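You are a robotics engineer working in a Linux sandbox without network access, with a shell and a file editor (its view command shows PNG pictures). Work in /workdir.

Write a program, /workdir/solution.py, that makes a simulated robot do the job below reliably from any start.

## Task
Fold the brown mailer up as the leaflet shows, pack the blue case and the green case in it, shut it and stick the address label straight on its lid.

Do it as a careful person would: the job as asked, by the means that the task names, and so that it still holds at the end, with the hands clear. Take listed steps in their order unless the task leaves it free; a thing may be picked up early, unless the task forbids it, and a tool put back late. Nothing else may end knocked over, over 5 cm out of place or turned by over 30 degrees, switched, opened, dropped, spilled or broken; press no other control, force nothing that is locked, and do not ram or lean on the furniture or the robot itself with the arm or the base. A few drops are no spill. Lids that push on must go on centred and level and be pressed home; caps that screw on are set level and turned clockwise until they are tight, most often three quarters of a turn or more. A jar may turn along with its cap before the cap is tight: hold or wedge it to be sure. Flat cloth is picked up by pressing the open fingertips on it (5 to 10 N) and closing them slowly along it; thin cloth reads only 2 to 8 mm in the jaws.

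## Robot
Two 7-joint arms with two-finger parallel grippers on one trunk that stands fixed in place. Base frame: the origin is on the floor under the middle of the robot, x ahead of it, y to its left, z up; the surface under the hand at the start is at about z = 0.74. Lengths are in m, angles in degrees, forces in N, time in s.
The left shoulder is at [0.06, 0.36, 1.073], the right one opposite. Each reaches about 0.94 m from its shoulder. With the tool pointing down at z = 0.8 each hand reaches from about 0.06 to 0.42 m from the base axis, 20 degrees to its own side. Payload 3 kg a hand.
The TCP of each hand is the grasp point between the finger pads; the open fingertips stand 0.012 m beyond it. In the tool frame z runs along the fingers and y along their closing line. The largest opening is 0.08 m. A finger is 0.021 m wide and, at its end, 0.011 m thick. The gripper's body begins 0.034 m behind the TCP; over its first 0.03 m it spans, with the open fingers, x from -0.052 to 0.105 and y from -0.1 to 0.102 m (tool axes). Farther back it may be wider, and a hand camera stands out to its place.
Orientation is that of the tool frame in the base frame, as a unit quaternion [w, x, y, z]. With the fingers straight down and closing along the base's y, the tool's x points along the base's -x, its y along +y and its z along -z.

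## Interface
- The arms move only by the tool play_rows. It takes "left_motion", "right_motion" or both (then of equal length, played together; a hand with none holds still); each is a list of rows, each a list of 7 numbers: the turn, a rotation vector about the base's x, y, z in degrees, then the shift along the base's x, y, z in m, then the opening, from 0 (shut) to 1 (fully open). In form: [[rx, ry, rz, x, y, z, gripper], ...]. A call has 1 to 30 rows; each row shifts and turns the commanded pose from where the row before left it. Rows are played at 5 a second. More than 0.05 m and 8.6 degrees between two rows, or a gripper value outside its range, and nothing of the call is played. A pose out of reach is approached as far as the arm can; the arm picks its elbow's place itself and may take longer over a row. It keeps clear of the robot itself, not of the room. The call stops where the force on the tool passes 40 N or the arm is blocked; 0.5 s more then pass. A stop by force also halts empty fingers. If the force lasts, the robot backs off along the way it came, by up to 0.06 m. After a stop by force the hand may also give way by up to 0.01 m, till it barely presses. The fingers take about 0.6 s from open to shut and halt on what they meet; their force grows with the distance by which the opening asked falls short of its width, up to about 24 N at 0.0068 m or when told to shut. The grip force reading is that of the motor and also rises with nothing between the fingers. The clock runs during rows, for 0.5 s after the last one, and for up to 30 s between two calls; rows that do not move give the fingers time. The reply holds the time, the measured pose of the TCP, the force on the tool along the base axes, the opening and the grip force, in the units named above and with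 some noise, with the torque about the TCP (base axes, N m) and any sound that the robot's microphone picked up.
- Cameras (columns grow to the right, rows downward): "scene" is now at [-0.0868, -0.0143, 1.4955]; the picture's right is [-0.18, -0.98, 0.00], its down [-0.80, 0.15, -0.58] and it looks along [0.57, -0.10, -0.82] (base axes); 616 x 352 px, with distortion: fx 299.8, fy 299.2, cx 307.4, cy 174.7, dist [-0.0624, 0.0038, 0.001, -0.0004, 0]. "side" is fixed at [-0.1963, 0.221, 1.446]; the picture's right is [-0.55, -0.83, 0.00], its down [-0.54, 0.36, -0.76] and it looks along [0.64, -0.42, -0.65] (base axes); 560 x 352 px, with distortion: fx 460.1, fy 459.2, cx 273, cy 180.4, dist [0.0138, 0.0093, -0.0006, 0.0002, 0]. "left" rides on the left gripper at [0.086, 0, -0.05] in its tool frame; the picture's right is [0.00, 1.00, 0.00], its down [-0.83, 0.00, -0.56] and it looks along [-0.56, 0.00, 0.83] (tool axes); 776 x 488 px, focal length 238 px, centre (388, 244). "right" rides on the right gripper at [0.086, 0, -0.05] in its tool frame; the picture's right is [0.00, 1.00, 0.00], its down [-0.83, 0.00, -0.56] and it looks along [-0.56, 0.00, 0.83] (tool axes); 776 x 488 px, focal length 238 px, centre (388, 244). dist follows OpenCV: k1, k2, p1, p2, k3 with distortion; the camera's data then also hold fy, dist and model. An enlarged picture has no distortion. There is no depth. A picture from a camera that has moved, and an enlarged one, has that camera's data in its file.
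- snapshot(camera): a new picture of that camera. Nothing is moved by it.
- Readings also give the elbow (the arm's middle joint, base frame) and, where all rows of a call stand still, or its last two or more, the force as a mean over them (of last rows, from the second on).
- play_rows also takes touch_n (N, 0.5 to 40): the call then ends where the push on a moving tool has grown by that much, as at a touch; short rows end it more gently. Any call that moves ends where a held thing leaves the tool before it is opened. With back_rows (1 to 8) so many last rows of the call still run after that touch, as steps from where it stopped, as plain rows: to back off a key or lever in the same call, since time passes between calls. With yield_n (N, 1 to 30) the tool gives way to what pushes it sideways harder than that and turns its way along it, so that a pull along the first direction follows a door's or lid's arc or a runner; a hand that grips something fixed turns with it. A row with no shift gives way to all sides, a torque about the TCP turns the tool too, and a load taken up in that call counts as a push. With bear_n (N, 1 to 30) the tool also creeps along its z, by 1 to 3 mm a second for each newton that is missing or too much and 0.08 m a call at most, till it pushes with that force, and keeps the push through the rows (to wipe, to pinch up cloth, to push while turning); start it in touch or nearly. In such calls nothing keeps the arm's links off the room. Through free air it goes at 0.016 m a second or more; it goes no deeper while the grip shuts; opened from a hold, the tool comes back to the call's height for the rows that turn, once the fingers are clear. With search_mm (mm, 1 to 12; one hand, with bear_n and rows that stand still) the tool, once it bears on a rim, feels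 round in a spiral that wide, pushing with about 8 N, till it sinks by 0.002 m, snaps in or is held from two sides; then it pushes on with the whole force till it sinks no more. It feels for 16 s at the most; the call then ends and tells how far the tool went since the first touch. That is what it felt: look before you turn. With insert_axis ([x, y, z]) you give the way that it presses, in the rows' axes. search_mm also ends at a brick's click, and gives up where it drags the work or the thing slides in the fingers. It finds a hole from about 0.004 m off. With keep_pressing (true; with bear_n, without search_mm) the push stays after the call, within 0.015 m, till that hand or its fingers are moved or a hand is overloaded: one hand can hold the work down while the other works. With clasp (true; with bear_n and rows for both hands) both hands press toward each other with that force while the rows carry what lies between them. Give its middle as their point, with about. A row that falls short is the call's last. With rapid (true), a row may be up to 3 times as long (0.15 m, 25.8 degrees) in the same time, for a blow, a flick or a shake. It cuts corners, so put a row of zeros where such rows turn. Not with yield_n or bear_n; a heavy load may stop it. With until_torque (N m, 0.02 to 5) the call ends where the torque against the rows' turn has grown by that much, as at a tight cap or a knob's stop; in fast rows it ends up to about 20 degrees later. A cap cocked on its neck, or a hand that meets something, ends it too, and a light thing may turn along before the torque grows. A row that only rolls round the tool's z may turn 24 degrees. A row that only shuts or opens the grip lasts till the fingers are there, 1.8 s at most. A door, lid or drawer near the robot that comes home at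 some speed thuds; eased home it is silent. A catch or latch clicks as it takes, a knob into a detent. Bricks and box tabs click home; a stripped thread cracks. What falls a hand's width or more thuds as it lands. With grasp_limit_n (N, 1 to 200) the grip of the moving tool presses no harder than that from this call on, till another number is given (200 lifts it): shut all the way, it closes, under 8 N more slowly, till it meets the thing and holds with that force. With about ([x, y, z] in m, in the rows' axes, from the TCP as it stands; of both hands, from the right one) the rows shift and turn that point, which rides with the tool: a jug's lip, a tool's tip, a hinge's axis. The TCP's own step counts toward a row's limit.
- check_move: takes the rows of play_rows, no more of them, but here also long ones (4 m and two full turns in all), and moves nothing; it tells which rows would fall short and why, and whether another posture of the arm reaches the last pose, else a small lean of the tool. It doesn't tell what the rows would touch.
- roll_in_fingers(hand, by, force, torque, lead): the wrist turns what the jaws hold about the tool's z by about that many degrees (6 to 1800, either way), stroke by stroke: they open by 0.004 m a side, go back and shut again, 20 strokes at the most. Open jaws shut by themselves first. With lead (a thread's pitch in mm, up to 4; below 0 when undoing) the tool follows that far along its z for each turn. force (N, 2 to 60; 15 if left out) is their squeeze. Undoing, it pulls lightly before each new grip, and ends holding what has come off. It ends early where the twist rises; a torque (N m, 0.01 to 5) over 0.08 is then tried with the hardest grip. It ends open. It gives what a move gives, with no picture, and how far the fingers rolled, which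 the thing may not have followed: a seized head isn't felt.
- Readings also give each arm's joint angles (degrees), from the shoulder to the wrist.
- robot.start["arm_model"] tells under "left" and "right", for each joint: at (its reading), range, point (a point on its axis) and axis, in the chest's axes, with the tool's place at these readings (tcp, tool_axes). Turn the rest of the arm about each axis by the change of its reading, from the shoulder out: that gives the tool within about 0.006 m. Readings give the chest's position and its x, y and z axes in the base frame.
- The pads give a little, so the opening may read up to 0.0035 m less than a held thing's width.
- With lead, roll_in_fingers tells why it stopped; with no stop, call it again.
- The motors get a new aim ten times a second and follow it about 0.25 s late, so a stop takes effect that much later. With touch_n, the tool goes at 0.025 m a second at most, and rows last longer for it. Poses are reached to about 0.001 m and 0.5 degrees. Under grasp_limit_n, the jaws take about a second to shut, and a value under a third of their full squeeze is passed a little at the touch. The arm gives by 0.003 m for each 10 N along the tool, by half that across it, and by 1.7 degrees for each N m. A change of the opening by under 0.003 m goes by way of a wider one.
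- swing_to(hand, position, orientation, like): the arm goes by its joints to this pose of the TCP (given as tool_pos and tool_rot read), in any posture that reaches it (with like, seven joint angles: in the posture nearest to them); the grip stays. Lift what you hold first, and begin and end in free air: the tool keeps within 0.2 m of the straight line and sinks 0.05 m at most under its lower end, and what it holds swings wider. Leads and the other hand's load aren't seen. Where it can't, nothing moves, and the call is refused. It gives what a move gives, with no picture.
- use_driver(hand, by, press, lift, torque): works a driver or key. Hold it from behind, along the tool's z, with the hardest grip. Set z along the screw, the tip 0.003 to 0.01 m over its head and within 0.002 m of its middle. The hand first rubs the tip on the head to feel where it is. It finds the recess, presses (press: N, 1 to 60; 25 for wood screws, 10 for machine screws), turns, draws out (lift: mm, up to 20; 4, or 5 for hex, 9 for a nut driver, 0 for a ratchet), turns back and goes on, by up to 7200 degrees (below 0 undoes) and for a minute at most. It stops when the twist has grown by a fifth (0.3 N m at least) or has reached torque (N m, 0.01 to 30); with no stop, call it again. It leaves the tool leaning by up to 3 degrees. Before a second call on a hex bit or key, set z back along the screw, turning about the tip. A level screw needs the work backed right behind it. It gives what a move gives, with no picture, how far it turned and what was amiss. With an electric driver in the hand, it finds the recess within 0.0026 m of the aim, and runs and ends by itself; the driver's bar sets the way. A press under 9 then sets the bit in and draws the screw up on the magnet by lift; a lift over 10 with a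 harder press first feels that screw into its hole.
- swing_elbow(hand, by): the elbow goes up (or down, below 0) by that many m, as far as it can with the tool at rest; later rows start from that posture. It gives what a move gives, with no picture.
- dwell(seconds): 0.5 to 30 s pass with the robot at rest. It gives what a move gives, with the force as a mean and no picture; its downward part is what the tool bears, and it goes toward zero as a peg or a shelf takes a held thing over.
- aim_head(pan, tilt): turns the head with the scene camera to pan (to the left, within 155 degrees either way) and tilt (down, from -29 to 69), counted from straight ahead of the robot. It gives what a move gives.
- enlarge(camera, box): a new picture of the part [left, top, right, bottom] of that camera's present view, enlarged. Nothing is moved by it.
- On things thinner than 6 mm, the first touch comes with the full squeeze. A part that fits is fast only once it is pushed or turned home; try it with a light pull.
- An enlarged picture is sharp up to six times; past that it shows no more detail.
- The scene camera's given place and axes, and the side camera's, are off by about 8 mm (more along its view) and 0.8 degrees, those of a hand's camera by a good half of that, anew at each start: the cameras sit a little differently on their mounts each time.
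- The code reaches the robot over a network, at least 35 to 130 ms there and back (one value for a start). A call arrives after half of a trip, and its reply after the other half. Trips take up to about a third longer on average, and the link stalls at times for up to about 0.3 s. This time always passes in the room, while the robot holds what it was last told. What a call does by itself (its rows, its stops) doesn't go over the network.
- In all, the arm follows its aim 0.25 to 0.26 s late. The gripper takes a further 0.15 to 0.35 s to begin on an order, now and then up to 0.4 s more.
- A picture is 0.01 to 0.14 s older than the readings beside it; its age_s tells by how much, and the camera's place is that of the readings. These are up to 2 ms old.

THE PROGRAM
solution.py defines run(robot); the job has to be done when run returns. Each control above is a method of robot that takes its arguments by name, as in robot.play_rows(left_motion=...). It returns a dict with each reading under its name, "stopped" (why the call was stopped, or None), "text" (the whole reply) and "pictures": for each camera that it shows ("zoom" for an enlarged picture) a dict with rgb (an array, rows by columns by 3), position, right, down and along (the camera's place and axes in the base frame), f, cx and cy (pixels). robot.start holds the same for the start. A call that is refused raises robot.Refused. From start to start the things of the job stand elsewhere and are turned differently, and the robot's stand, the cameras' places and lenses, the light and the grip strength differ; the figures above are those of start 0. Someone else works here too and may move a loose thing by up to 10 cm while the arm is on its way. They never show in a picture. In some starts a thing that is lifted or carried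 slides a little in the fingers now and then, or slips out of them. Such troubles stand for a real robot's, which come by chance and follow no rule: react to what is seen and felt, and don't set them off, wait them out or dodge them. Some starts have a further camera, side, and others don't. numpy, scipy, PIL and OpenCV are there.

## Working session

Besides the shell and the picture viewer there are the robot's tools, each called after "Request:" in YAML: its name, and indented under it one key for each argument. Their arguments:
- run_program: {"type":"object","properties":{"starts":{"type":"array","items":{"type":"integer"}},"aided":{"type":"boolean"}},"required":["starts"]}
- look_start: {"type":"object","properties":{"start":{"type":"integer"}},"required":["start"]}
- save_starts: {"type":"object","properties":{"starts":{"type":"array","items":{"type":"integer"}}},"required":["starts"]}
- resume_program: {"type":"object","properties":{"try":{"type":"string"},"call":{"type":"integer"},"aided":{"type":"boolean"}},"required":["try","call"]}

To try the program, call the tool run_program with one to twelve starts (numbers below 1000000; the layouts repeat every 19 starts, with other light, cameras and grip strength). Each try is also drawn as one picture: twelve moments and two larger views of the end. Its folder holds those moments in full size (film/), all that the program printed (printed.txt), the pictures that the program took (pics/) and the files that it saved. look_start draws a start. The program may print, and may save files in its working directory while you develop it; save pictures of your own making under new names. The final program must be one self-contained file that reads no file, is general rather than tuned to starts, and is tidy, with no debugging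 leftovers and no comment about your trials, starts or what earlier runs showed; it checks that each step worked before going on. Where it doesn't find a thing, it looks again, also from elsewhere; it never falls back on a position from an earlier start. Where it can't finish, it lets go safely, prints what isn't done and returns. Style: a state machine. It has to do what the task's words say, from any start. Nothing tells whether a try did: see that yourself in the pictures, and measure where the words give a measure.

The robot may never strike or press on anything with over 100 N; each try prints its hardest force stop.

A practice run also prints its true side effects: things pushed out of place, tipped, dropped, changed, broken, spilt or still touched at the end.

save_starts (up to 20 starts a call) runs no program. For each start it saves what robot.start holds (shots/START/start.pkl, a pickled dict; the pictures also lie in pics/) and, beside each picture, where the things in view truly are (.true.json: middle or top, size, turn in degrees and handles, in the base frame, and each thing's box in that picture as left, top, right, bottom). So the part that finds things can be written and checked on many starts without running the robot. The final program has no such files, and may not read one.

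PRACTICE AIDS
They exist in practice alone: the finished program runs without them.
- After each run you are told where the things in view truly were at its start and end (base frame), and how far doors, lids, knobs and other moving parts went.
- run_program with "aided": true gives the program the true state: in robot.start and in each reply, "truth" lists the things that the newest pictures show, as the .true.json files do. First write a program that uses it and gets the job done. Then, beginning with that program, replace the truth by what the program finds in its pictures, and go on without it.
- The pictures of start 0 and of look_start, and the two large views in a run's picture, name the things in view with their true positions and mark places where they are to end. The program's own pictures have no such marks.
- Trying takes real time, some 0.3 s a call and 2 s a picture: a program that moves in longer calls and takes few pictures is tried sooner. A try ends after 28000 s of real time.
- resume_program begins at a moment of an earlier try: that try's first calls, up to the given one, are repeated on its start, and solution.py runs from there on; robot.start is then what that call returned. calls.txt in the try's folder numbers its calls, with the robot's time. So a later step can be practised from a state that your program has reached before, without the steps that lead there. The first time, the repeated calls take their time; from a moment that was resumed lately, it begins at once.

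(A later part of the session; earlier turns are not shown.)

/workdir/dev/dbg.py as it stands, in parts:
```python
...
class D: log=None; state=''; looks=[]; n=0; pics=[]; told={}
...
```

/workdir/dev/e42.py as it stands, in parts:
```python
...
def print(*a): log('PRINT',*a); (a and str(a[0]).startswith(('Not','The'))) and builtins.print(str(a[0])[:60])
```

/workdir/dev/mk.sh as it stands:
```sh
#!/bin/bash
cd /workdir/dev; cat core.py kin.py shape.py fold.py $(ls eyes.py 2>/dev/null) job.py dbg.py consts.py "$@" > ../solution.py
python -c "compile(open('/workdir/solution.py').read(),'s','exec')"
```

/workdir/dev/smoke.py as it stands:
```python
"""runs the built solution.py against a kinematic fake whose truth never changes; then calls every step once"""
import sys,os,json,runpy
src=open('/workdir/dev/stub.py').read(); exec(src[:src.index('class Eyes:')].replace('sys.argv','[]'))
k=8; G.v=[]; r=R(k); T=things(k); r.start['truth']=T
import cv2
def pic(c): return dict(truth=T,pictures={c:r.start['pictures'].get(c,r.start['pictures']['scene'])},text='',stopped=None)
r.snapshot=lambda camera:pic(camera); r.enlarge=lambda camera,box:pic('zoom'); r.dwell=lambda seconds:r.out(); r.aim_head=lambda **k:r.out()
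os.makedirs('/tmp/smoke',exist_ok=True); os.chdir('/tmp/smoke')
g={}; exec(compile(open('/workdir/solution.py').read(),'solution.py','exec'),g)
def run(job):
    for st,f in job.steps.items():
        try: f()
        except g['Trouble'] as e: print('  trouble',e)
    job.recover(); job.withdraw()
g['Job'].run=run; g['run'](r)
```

```bash
cd /workdir/dev; cat job.py; cat e42.py; cat dbg.py
```

```text
# ---------------------------------------------------------------- the job

class Bench:
    """Where there is room for each stage of the work, reckoned from the mat's front right corner (m).

    The leaflet stands behind the mat, a wall and the feeder to its right, and tall fixtures beside its front left corner.
    """

    def __init__(self, front, right, label):
        edge = self.edge = front - 0.02
        near = max(0.36, np.clip(0.5, edge + 0.06, edge + 0.08))
        easy = max(near, 0.47)
        feeder = label.point((0, 50, 0))[1] + 0.06 * (abs(cos(label.yaw)) + abs(sin(label.yaw)))

        def place(x, from_right, yaw=-90):
            return Site(vec(x, right + from_right, TABLE), yaw)

        self.wall = right - 0.015
        self.turning = place(max(near, edge + 0.105), np.interp(near, [0.36, 0.43], [0.53, 0.48]))
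        self.walls = place(near, max(feeder - right + 0.23, np.interp(near, [0.36, 0.43, 0.5, 0.55], [0.55, 0.48, 0.48, 0.43])),
                           np.interp(near, [0.5, 0.55], [-90, -98]))
        self.ends = {"right": place(easy, np.clip(feeder - right + 0.335, 0.48, 0.555)), "left": place(easy, 0.47)}
        self.slots = [place(easy + behind, 0.755, 90) for behind in (0.155, 0.235)]
        self.fixtures = np.array([place(front + behind, 0.875).origin for behind in np.linspace(0.07, 0.14, 4)])

    def room(self, pose):
        """The gap between an upright hand and the tall fixtures, in mm."""
        outline = [(0, y, 0) for y in np.linspace(-0.09, 0.09, 7)] + [(x, 0, 0) for x in (-0.03, 0.03, 0.06, 0.09)]
        return np.linalg.norm((pose.p + outline @ pose.R.T)[:, None, :2] - self.fixtures[:, :2], axis=2).min() / MM - 33


class State(Enum):
    SURVEY = "finding the things"
    CLEAR = "clearing the cases off the work place"
    ARRANGE = "turning the blank toward the robot"
    FRONT_FLAP = "raising the front wall"
    TUCK_FLAP = "raising the tuck flap"
    BACK_WALL = "standing the back wall up"
    FRONT_WALL = "standing the front wall up"
    RIGHT_EARS = "folding the right ears in"
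    RIGHT_FLAP = "raising the right side"
    RIGHT_WALL = "rolling the right side in"
    SQUARE = "setting the front wall upright"
    LEFT_EARS = "folding the left ears in"
    LEFT_FLAP = "raising the left side"
    LEFT_WALL = "rolling the left side in"
    PACK = "packing the cases"
    LEFT_WING = "folding the lid's left wing"
    RIGHT_WING = "folding the lid's right wing"
    TUCK = "creasing the tuck"
    SHUT = "shutting the lid"
    LABEL = "sticking the label on"
    PRESS = "pressing the label down"
    DONE = "done"


class Job:
    """Each state does one step and checks it. It returns the state to go to, or None for the next one."""

    ATTEMPTS = 4

    def __init__(self, robot):
        self.robot, self.hands = robot, Hands(robot)
        self.eyes = Eyes(robot, self.hands)
        left, right = self.left, self.right = [Worker(self.hands, self.eyes, hand) for hand in HANDS]
        self.bench = None
        self.packed = []
        self.attempt = 0
        self.steps = {
            State.SURVEY: self.survey, State.CLEAR: self.clear, State.ARRANGE: self.arrange,
            State.FRONT_FLAP: self.raise_front, State.TUCK_FLAP: self.raise_tuck,
            State.BACK_WALL: self.stand_back_wall, State.FRONT_WALL: self.stand_front_wall,
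            State.RIGHT_EARS: partial(self.fold_ears, right), State.RIGHT_FLAP: partial(self.raise_side, right),
            State.RIGHT_WALL: partial(self.roll_side, right), State.SQUARE: self.square,
            State.LEFT_EARS: partial(self.fold_ears, left), State.LEFT_FLAP: partial(self.raise_side, left),
            State.LEFT_WALL: partial(self.roll_side, left),
            State.PACK: self.pack, State.LEFT_WING: partial(self.fold_wing, left), State.RIGHT_WING: partial(self.fold_wing, right),
            State.TUCK: self.crease_tuck, State.SHUT: self.shut, State.LABEL: self.stick_label, State.PRESS: self.press_label}

    def run(self, state=State.SURVEY):
        order, entered = list(State), []
        while state is not State.DONE and entered.count(state) < self.ATTEMPTS:
            entered.append(state)
            self.attempt = entered.count(state)
            try:
                state = self.steps[state]() or order[order.index(state) + 1]
            except (Trouble, self.robot.Refused) as trouble:
                print(f"Trouble {state.value}: {trouble}")
                self.recover()
        self.withdraw()
        left_over = [step.value for step in order[order.index(state):-1]]
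        print("Not done: " + "; ".join(left_over) if left_over else "The mailer is folded, packed, shut and labelled.")

    def recover(self):
        for worker in (self.left, self.right):
            if not worker.holding:
                worker.draw_off()

    def withdraw(self):
        for worker in (self.left, self.right):
            try:
                worker.rest()
            except (Trouble, self.robot.Refused):
                worker.draw_off()

    def expect(self, name, least):
        self.eyes.check_mailer()
        if self.eyes.angles[name] < least:
            raise Trouble(f"the {name} stands at only {self.eyes.angles[name]:.0f} degrees")

    def steady(self, worker, left="flap"):
        """Has the other hand hold the mailer for this one: the left hand by that part, the right hand by its wall."""
        worker.let_go()
        if worker is self.right:
            self.left.hold(left)
        else:
            self.right.hold("wall")

    # ---- making room

    def survey(self):
        self.left.rest()
        self.right.rest()
        self.bench = Bench(*self.eyes.survey())
        self.hands.arms["right"].wall = self.bench.wall

    def take_case(self, colour, offsets, goal):
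        """Takes the case in a grip that leaves the hand room and lets it go on to the goal. Returns the grip's offset."""
        case, arm = self.eyes.find_case(colour), self.hands.arms["left"]

        def way(heading, offset):
            pose, later = (site.grip((offset, 0, z), DOWN, OUTWARD, 0) for site, z in ((Site(case.origin, heading), 6), (goal, 60)))
            return [self.left.overhead(pose), pose, later, self.left.overhead(later)]

        def find():
            seen = self.eyes.find_case(colour)
            return Site(seen.origin, heading + wrap(seen.yaw - heading, 180))

        grips = [(heading, offset) for heading in (case.yaw, case.yaw + 180) for offset in offsets]
        for heading, offset in sorted(grips, key=lambda grip: abs(grip[1]) / 20 - min(self.bench.room(way(*grip)[1]), 20) - 2 * sin(grip[0])):
            if arm.postures(way(heading, offset)):
                self.left.take_case(find, offset, way(heading, offset)[2])
                return offset
        raise Trouble(f"the {colour} case is out of reach")

    def clear(self):
        def distance(colour, slot):
            return np.linalg.norm(self.eyes.cases[colour].origin - slot.origin)

        def waiting():
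            return [colour for colour in CASES if min(distance(colour, slot) for slot in self.bench.slots) > 12 * MM]

        def room(move):
            colour, slot = move
            other = self.eyes.cases[CASES[colour == CASES[0]]]
            return min(np.linalg.norm(other.point((x, 0, 0)) - slot.point((y, 0, 0))) for x in (-23, 23) for y in (-23, 0, 23))

        for _ in CASES:
            if waiting():
                colour, slot = max(((colour, slot) for colour in waiting() for slot in self.bench.slots), key=room)
                self.left.park_case(slot, self.take_case(colour, (0, -36, 36), slot))
                self.eyes.find_case(colour)
        if waiting():
            raise Trouble("a case is not where it was put")

    def arrange(self):
        self.left.rest()
        self.eyes.check_mailer()
        for _ in range(10):
            by = wrap(self.bench.walls.yaw - self.eyes.site.yaw)
            shift = (self.bench.turning if abs(by) > 35 else self.bench.walls).point(MIDDLE) - self.eyes.site.point(MIDDLE)
            if np.linalg.norm(shift) < 12 * MM and abs(by) < 4:
                return
            if np.linalg.norm(shift) > 60 * MM:
                self.left.rest()
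                drag(self.hands, self.eyes, {self.right: -unit(shift) * 30 * MM}, shift / DRAGGED, 0)
            else:
                by = np.clip(by / DRAGGED, -80, 80)
                apart = turn(UP, -by / 2) @ vec(0, 0.105, 0)
                drag(self.hands, self.eyes, {self.right: -apart, self.left: apart}, shift / DRAGGED, by)
        raise Trouble("the blank does not come to its place")

    def make_room(self, worker):
        """Draws the mailer by its left flap to where this hand has room at its end."""
        goal = self.bench.ends[worker.hand]
        for _ in range(3):
            shift = goal.origin - self.eyes.site.origin
            if abs(shift[0]) < 20 * MM and -20 * MM < shift[1] * worker.side < 8 * MM and abs(wrap(goal.yaw - self.eyes.site.yaw)) < 7:
                return
            self.left.let_go()
            self.right.rest()
            self.left.draw(goal)

    # ---- folding

    def lifter(self):
        """The hand that has room to raise the front wall and the tuck; the other one pins the base down."""
        lifter, holder = (self.left, self.right) if self.bench.walls.origin[0] < 0.4 else (self.right, self.left)
        if not holder.holding:
            lifter.rest()
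        holder.hold("base")
        return lifter

    def raise_front(self):
        """The pad has the better hold, but on the table it barely reaches down to the card."""
        overhangs = self.eyes.site.point(FRONT_WALL.at(WALL, 0))[0] < self.bench.edge
        self.lifter().raise_flap(FRONT_WALL, 7, pad=overhangs == (self.attempt % 2 == 1))
        self.expect("front wall", 22)

    def raise_tuck(self):
        self.lifter().raise_flap(TUCK_EDGE, *((4.5, True) if self.attempt == 3 else (7, False)))
        self.expect("tuck flap", 16)

    def stand_back_wall(self):
        self.steady(self.right)
        if self.eyes.angles["back wall"] < 50:
            if self.eyes.angles["tuck flap"] < 16:
                return State.TUCK_FLAP
            self.right.draw_back_wall()
            self.expect("back wall", 50)
        self.right.crease_wall(1)
        self.expect("back wall", 72)

    def stand_front_wall(self):
        self.make_room(self.right)
        self.steady(self.right)
        self.right.crease_wall(-1)
        self.expect("front wall", 72)

    def fold_ears(self, worker):
        self.make_room(worker)
        for end, name in ((-1, "front ear"), (1, "back ear")):
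            if self.eyes.angles[f"{worker.hand} {name}"] < 70:
                self.steady(worker)
                worker.fold_ear(end)
                self.expect(f"{worker.hand} {name}", 70)

    def raise_side(self, worker):
        self.steady(worker)
        worker.raise_flap(SIDE_FLAP, 4, pad=True)
        self.eyes.check_mailer()
        if sum(self.eyes.angles[f"{worker.hand} {part}"] for part in ("outer wall", "wall top", "inner wall")) < 18:
            raise Trouble("the side flap did not stay up")

    def roll_side(self, worker):
        """The first side locks both walls by their ears, so these have to be upright then."""
        if worker is self.right:
            self.left.hold_back_wall()
        else:
            self.steady(worker)
        if not worker.roll_side():
            self.eyes.check_mailer()
            raise Trouble("the tab did not click home")

    def square(self):
        self.make_room(self.left)
        self.steady(self.left)
        if self.eyes.angles["front wall"] < 86:
            self.left.square_front_wall()
            self.expect("front wall", 80 if self.attempt < 2 else 0)

    # ---- packing, shutting, labelling

    def pack(self):
        for colour in CASES:
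            if colour not in self.packed:
                self.steady(self.left)
                self.take_case(colour, (30,), self.left.site)
                self.left.pack_case(*((12, 3) if self.packed else (22, 0)))
                self.eyes.check_packed(colour)
                self.packed.append(colour)

    def fold_wing(self, worker):
        self.steady(worker, "wall's front")
        worker.fold_wing()
        self.expect(f"{worker.hand} lid wing", 88)

    def crease_tuck(self):
        self.steady(self.right, "corner")
        self.right.crease_tuck()
        self.expect("tuck flap", 35)

    def shut(self):
        self.steady(self.right, "corner")
        back = self.right.tip_lid()
        self.left.let_go()
        self.right.tuck_in(back)
        self.expect("lid", 80)

    def stick_label(self):
        self.left.rest()
        self.right.lay_label(self.right.take_label(self.eyes.find_label))

    def press_label(self):
        self.right.press_label(self.eyes.find_stuck_label())


def run(robot):
    Job(robot).run()
def wpeek(w,tag):
    E=w.eyes; E.fresh=set(); h=w.hand
    K=['front wall']+(['lid','tuck flap','back wall'] if D.state=='SHUT' else [h+' wall top'] if 'WALL' in D.state else [])
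    for k in K: E.angle(k)
    log('  PEEK',tag,w.site.local(w.hands.measured(h).p),'F',w.site.components(w.hands.force(h)),angs({k:E.A[k] for k in E.fresh}))
Worker.peek=wpeek
_exp=Job.expect
def exp(s,name,least):
    try: _exp(s,name,least)
    finally:
        if D.state.startswith(('RIGHT_E','FRONT_W','LEFT_E','SQ','SHUT')): log('  walls',s.eyes.angle('front wall'),s.eyes.angle('back wall'))
Job.expect=exp
import builtins
def print(*a): log('PRINT',*a); (a and str(a[0]).startswith(('Not','The'))) and builtins.print(str(a[0])[:60])


import sys,pickle
np.set_printoptions(precision=1,suppress=True,linewidth=220)
class D: log=None; state=''; looks=[]; n=0; pics=[]; told={}
def log(*a):
    D.log=D.log or open('log.txt','w'); print(*a,file=D.log,flush=True)
def short(n): return {'lid':'lid','tuck flap':'tuck'}.get(n,''.join(w[0] for w in n.split()))
def angs(A): return ' '.join('%s=%.0f'%(short(k),v) for k,v in A.items() if abs(v)>2)
PARTS=['front wall','back wall','lid','tuck flap']+[h+' '+p for h in HANDS for p in('front ear','back ear','outer wall','wall top','inner wall','lid wing')]
class Spy:
    def __init__(s,r): s.r=r; s.start=r.start; s.Refused=r.Refused; s.last=r.start
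    def __getattr__(s,n):
        def f(**k):
            D.n+=1; fr=sys._getframe(1); names=[]
            while fr and fr.f_code.co_name!='run':
                if fr.f_code.co_name not in('move','move_both','play','swing_to','<lambda>','<listcomp>'): names.append('%s:%d'%(fr.f_code.co_name,fr.f_lineno))
                fr=fr.f_back
            try: r=getattr(s.r,n)(**k)
            except s.r.Refused as e: log(D.n,n,names[:2],'REFUSED',str(e)[:300]); raise
            if n in('snapshot','enlarge'): return r
            s.last=r; S=getattr(getattr(D,'E',None),'site',None) or Site(vec(0,0,.74),0); t='%d t%.0f %s'%(D.n,r['clock'],'<'.join(names[:2]))
            for h in HANDS:
                if h+'_motion' in k or k.get('hand')==h or r['stopped']:
                    t+=' %s p%s F%s w%.1f'%(h[0].upper(),S.local(np.array(r[h+'_tool_pos'])).round().astype(int),S.components(np.array(r[h+'_force'])).round().astype(int),r[h+'_gripper_width']*1000)
                    if n=='swing_to' or r['stopped'] or r[h+'_joint angles'][3]>163: t+=' q%s'%np.round(r[h+'_joint angles']).astype(int)
            extra=[l[:260] for l in r['text'].split('\n') if l and not l.startswith(('clock','left_','right_','chest','head','truth'))]
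            extra=[l for l in extra if r['stopped'] or any(w in l for w in('heard','reach','short','meet','itself'))]
            log(t,*extra); return r
        return f
class TruthEyes:
    def __init__(s,robot,hands):
        s.robot,s.hands=robot,hands; s.site=None; s.A={p:0. for p in PARTS}; s.fresh=set(); s.cases={}; s.where={}; s.scene=robot.start['pictures'].get('scene'); D.E=s
        s.angles=type('A',(),{'__getitem__':lambda _,k:s.angle(k)})()
    def shot(s,cam,P=None,size=.25):
        if P is None: r=s.robot.snapshot(camera=cam)
        else:
            s.scene=c=s.scene or s.robot.snapshot(camera='scene')['pictures']['scene']
            d=P-c['position']; z=d@c['along']; u=c['f']*(d@c['right'])/z+c['cx']; v=c['f']*(d@c['down'])/z+c['cy']; Hh,W=c['rgb'].shape[:2]; w=c['f']*size/z; h=w*Hh/W
            r=s.robot.enlarge(camera=cam,box=[int(max(0,u-w)),int(max(0,v-h)),int(min(W,u+w)),int(min(Hh,v+h))])
        D.pics.append((D.n,next(iter(r['pictures'])))); return r.get('truth') or []
    def record(s,kind,T):
        D.looks.append(dict(kind=kind,state=D.state,by=sys._getframe(3).f_code.co_name,pics=D.pics,truth=T,reply={k:v for k,v in s.hands.reply.items() if k not in('pictures','truth','text')},site=s.site and (s.site.origin,s.site.yaw),angles=dict(s.A),fresh=set(s.fresh))); D.pics=[]
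    def take(s,T):
        N={t['name'][13:]:t for t in T if t['name'].startswith('brown mailer')}
        for k,t in N.items():
            if 'now' in t: s.A[k]=t['now']; s.fresh.add(k); s.where[k]=vec(*t['centre'])
        return N
    def angle(s,k):
        if k not in s.fresh and k in s.where:
            keep=D.pics; P=s.where[k]
            if k in('front wall','back wall'): a=s.A[k]; e=1 if k[0]=='b' else -1; P=s.site.point((0,e*(45.6+30*cos(a)),30*sin(a)))
            s.take(s.shot('scene',P,.03))
            for h in HANDS:
                T=s.hands.measured(h); d=T.R.T@(P-T.p)-[.086,0,-.05]; z=d@[-.56,0,.83]; u=388+238*d[1]/z; v=244+238*(d@[-.83,0,-.56])/z; w=238*.03/z
                if k not in s.fresh and z>0 and 10<u<766 and 10<v<478: s.take(s.robot.enlarge(camera=h,box=[int(max(0,u-w)),int(max(0,v-w)),int(min(776,u+w)),int(min(488,v+w))]).get('truth') or [])
            D.pics=keep[:0]
            if k not in s.fresh: log('STALE',k)
        return s.A[k]
    def check_mailer(s):
        s.fresh=set(); T=s.shot('left')+s.shot('right')+(s.shot('scene',s.site.point((0,30,50)),.32) if s.site else s.shot('scene')); N=s.take(T)
        if '' not in N: T+=s.shot('scene',s.site.point((0,0,0)),.04); N=s.take(T)
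        if '' in N:
            t=N['']; c=vec(*t['centre']); yaw=t['yaw']; ys=[yaw]
            for k,a in(('left inner wall',180),('right inner wall',0),('tuck flap',90)):
                if k in N and abs(s.A[k.replace('inner','outer').replace('tuck flap','back wall')])<3:
                    d=vec(*N[k]['pivot'])-c; ys+=[yaw+wrap(np.degrees(np.arctan2(d[1],d[0]))-a-yaw)]*2
            s.site=Site(vec(c[0],c[1],TABLE),np.mean(ys)); s.tilt=t['tilt']
        else: log('NO BASE')
        s.record('mailer',T); log('   look %.0f %.0f yaw %.1f tilt %.0f'%(*s.site.origin[:2]*1000,s.site.yaw,s.tilt),angs(s.A),'stale:',' '.join(short(k) for k in PARTS if k not in s.fresh))
    def slopes(s): return s.angle('back wall'),s.angle('back wall')+s.angle('lid')
    def things(s,T,name): return [Site(vec(*t['centre'][:2],TABLE),t['yaw']) for t in {tuple(t['centre']):t for t in T if t['name']==name}.values()]
    def survey(s):
        s.check_mailer(); T=D.looks[-1]['truth']+s.robot.start['truth']; c=s.things(T,'case')
        if len(c)<2 or not s.things(T,'address label'): T+=s.shot('scene')+s.shot('scene',vec(s.site.origin[0],.15,TABLE),.3); c=s.things(T,'case')
        s.cases=dict(zip(CASES,c)); s.label=(s.things(T,'address label') or s.things(s.shot('scene',vec(s.site.origin[0]+.05,-.43,.8),.25),'address label') or [Site(vec(*LAYOUTS[D.layout][2:],TABLE),-90)])[0]
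        k=min(LAYOUTS,key=lambda k:np.linalg.norm(s.label.origin[:2]-k[2:])); return k[0],k[1],s.label
    def find_case(s,colour):
        T=s.shot('left')+s.shot('scene',vec(.6,.1,TABLE),.4); c=s.things(T,'case'); other=s.cases[CASES[colour==CASES[0]]]
        c=[x for x in c if np.linalg.norm(x.origin-other.origin)>.02]; s.record('case',T)
        if c: s.cases[colour]=c[0]
        log('   case',colour,s.cases[colour].origin*1000,s.cases[colour].yaw,len(c)); return s.cases[colour]
    def check_packed(s,colour):
        s.check_mailer(); T=[t for t in D.looks[-1]['truth'] if t['name']=='case']
        print('  cases',{(*s.site.local(vec(*t['centre'])).round().tolist(),round(wrap(t['yaw']-s.site.yaw,180)),t['tilt']) for t in T}); s.cases[colour]=min(s.things(T,'case'),key=lambda x:np.linalg.norm(x.origin-s.site.origin))
    def find_label(s):
        T=s.shot('right')+s.shot('scene',s.label.point((0,0,75)),.15); s.label=(s.things(T,'address label') or [s.label])[0]; s.record('label',T); return s.label
    def find_stuck_label(s):
        s.check_mailer(); T=D.looks[-1]['truth']; t=[t for t in T if t['name']=='address label']
        if not t: raise Trouble('no label')
        print('  label',s.site.local(vec(*t[0]['centre'])),wrap(t[0]['yaw']-s.site.yaw),t[0]['tilt']); return s.things(t,'address label')[0]
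def run(robot):
    if 'arm_model' not in robot.start: robot.start['arm_model']=MODEL
    global Eyes
    if TRUTH: Eyes=TruthEyes
    job=Job(Spy(robot)); D.E=job.eyes; D.model=robot.start['arm_model']
    def told(state,f):
        def g():
            D.state=state.name; log('=====',state.name,'call',D.n)
            try: return f()
            finally:
                A=getattr(job.eyes,'A',None) or job.eyes.angles; S=job.eyes.site
                print('%s t%.0f #%d'%(state.name,job.hands.reply['clock'],D.n),'@%.0f %.0f %.0f'%(*S.origin[:2]*1000,S.yaw) if S else '',angs({k:v for k,v in A.items() if abs(v-D.told.get(k,0))>3}))
                D.told.update({k:v for k,v in A.items() if abs(v-D.told.get(k,0))>3})
                pickle.dump(dict(looks=D.looks,model=D.model),open('looks.pkl','wb'))
        return g
    job.steps={k:told(k,f) for k,f in job.steps.items()}
    first=tweak(job)
    if first is not False: job.run(*[first] if first else [])
def tweak(job): pass
def begin(job,layout,**holding):
    D.layout=layout; job.bench=Bench(*job.eyes.survey()); job.hands.arms['right'].wall=job.bench.wall
    for h,part in holding.items(): getattr(job,h).holding=part
def peek(w,tag,keys,cam=None,P=None):
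    E=w.eyes; T=E.shot(cam or w.hand,P,.05); D.pics=[]; N=E.take(T); S=w.site; H=w.hands; b=N.get('')
    log('  PEEK %s #%d'%(tag,D.n),S.local(H.measured(w.hand).p),'F',S.components(H.force(w.hand)),'w%.1f'%w.width,' '.join('%s=%s'%(short(k),N[k]['now']) for k in N if short(k) in keys.split()),'box %s %d t%d'%(S.local(vec(*b['centre']))[:2].round().astype(int),wrap(b['yaw']-S.yaw),b['tilt']) if b else '')
TRUTH=True
```

```bash
cd /workdir/dev; ./mk.sh e42.py; python smoke.py 2>&1 | tail -8; cat consts.py | cut -c1-600; ls ../runs | tail -3; ls ../shots/0 ../shots/0/pics; cat lay.py
```

```text
         ~^^
  File "solution.py", line 1346, in g
    D.state=state.name; log('=====',state.name,'call',D.n)
                        ~~~^^^^^^^^^^^^^^^^^^^^^^^^^^^^^^^
  File "solution.py", line 1254, in log
    D.log=D.log or open('log.txt','w'); print(*a,file=D.log,flush=True)
                                        ~~~~~^^^^^^^^^^^^^^^^^^^^^^^^^^
TypeError: print() got an unexpected keyword argument 'file'
LAYOUTS=[(0.272, -0.554, 0.456, -0.49), (0.432, -0.514, 0.675, -0.398), (0.356, -0.51, 0.571, -0.422), (0.348, -0.518, 0.498, -0.437), (0.22, -0.518, 0.513, -0.339), (0.308, -0.566, 0.416, -0.479), (0.516, -0.514, 0.797, -0.39), (0.376, -0.57, 0.434, -0.477), (0.412, -0.586, 0.65, -0.473), (0.264, -0.606, 0.549, -0.439), (0.42, -0.514, 0.64, -0.358), (0.452, -0.51, 0.561, -0.444), (0.412, -0.498, 0.625, -0.434), (0.48, -0.566, 0.661, -0.47), (0.264, -0.574, 0.551, -0.466), (0.336, -0.602, 0.603, -0.527), (0.428, -0.522, 0.496, -0.402), (0.44, -0.522, 0.515, -0.418), (0.404, -0.534, 0.629, -0.4
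MODEL={'left': {'at': [20.43, -3.72, 5.09, 125.94, 0.39, 57.77, 25.32], 'range': [[-164.0, 164.0], [-99.0, 99.0], [-164.0, 164.0], [6.0, 174.0], [-164.0, 164.0], [-33.0, 179.0], [-209.0, 119.0]], 'point': [[0.06, 0.36, 0.0], [0.06, 0.36, 0.0], [0.0408, 0.3672, 0.3153], [0.1151, 0.3317, 0.3207], [0.4483, 0.1735, 0.1856], [0.4483, 0.1735, 0.1856], [0.5278, 0.1359, 0.0786]], 'axis': [[0.0, 0.0, -1.0], [0.3491, 0.9371, 0.0], [0.0608, -0.0227, -0.9979], [0.4307, 0.9025, 0.0058], [-0.7647, 0.3615, 0.5334], [0.4274, 0.9041, 0.0], [0.0, 0.0, 1.0]], 'slides': [False, False, False, False, False, False, 
063_start4
063_start6
063_start8
../shots/0:
pics
start.pkl

../shots/0/pics:
000_left.json
000_left.png
000_left.true.json
000_right.json
000_right.png
000_right.true.json
000_scene.json
000_scene.png
000_scene.true.json
000_side.json
000_side.png
000_side.true.json
import json,glob,numpy as np
EDGE=[.25,.40,.33,.33,.20,.28,.50,.36,.39,.24,.40,.42,.41,.46,.27,.29,.40,.42,.39]
def things(k):
    T={}
    for f in glob.glob('/workdir/shots/%d/pics/*.true.json'%k):
        for t in json.load(open(f))['things']:
            c=t.get('centre') or t.get('middle') or t.get('top'); T[(t['name'],round(c[0],2),round(c[1],2))]=dict(t,c=c)
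    return list(T.values())
if __name__=='__main__':
  for k in np.argsort(EDGE):
    T=things(k); g=lambda n:[t for t in T if t['name']==n]
    f=g('label feeder'); m=g('brown mailer'); s='%2d edge %.2f'%(k,EDGE[k])
    for n in('label feeder','address label','brown mailer','case'): s+=' %s '%n[:5]+' '.join('(%.2f %.2f %4.0f)'%(*t['c'][:2],t['yaw']) for t in g(n))
    s+=' pin '+' '.join('(%.2f %.2f)'%tuple(t['c'][:2]) for t in g('guide pin'))
    print(s)
```

```bash
cd /workdir/dev; python - <<'E'
s=open('dbg.py').read()
s=s.replace("print(*a,file=D.log,flush=True)","builtins.print(*a,file=D.log,flush=True)").replace("import sys,pickle","import sys,pickle,builtins")
open('dbg.py','w').write(s)
E
./mk.sh e42.py; cat smoke.py; python smoke.py 2>&1 | tail -8
```

```text
"""runs the built solution.py against a kinematic fake whose truth never changes; then calls every step once"""
import sys,os,json,runpy
src=open('/workdir/dev/stub.py').read(); exec(src[:src.index('class Eyes:')].replace('sys.argv','[]'))
k=8; G.v=[]; r=R(k); T=things(k); r.start['truth']=T
import cv2
def pic(c): return dict(truth=T,pictures={c:r.start['pictures'].get(c,r.start['pictures']['scene'])},text='',stopped=None)
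r.snapshot=lambda camera:pic(camera); r.enlarge=lambda camera,box:pic('zoom'); r.dwell=lambda seconds:r.out(); r.aim_head=lambda **k:r.out()
os.makedirs('/tmp/smoke',exist_ok=True); os.chdir('/tmp/smoke')
g={}; exec(compile(open('/workdir/solution.py').read(),'solution.py','exec'),g)
def run(job):
    for st,f in job.steps.items():
        try: f()
        except g['Trouble'] as e: print('  trouble',e)
    job.recover(); job.withdraw()
g['Job'].run=run; g['run'](r)
  trouble the side flap did not stay up
  trouble the front wall stands at only 0 degrees
  trouble the left front ear stands at only 0 degrees
  trouble the side flap did not stay up
  trouble the left lid wing stands at only 0 degrees
  trouble the right lid wing stands at only 0 degrees
  trouble the tuck flap stands at only 0 degrees
  trouble the lid stands at only 0 degrees
```

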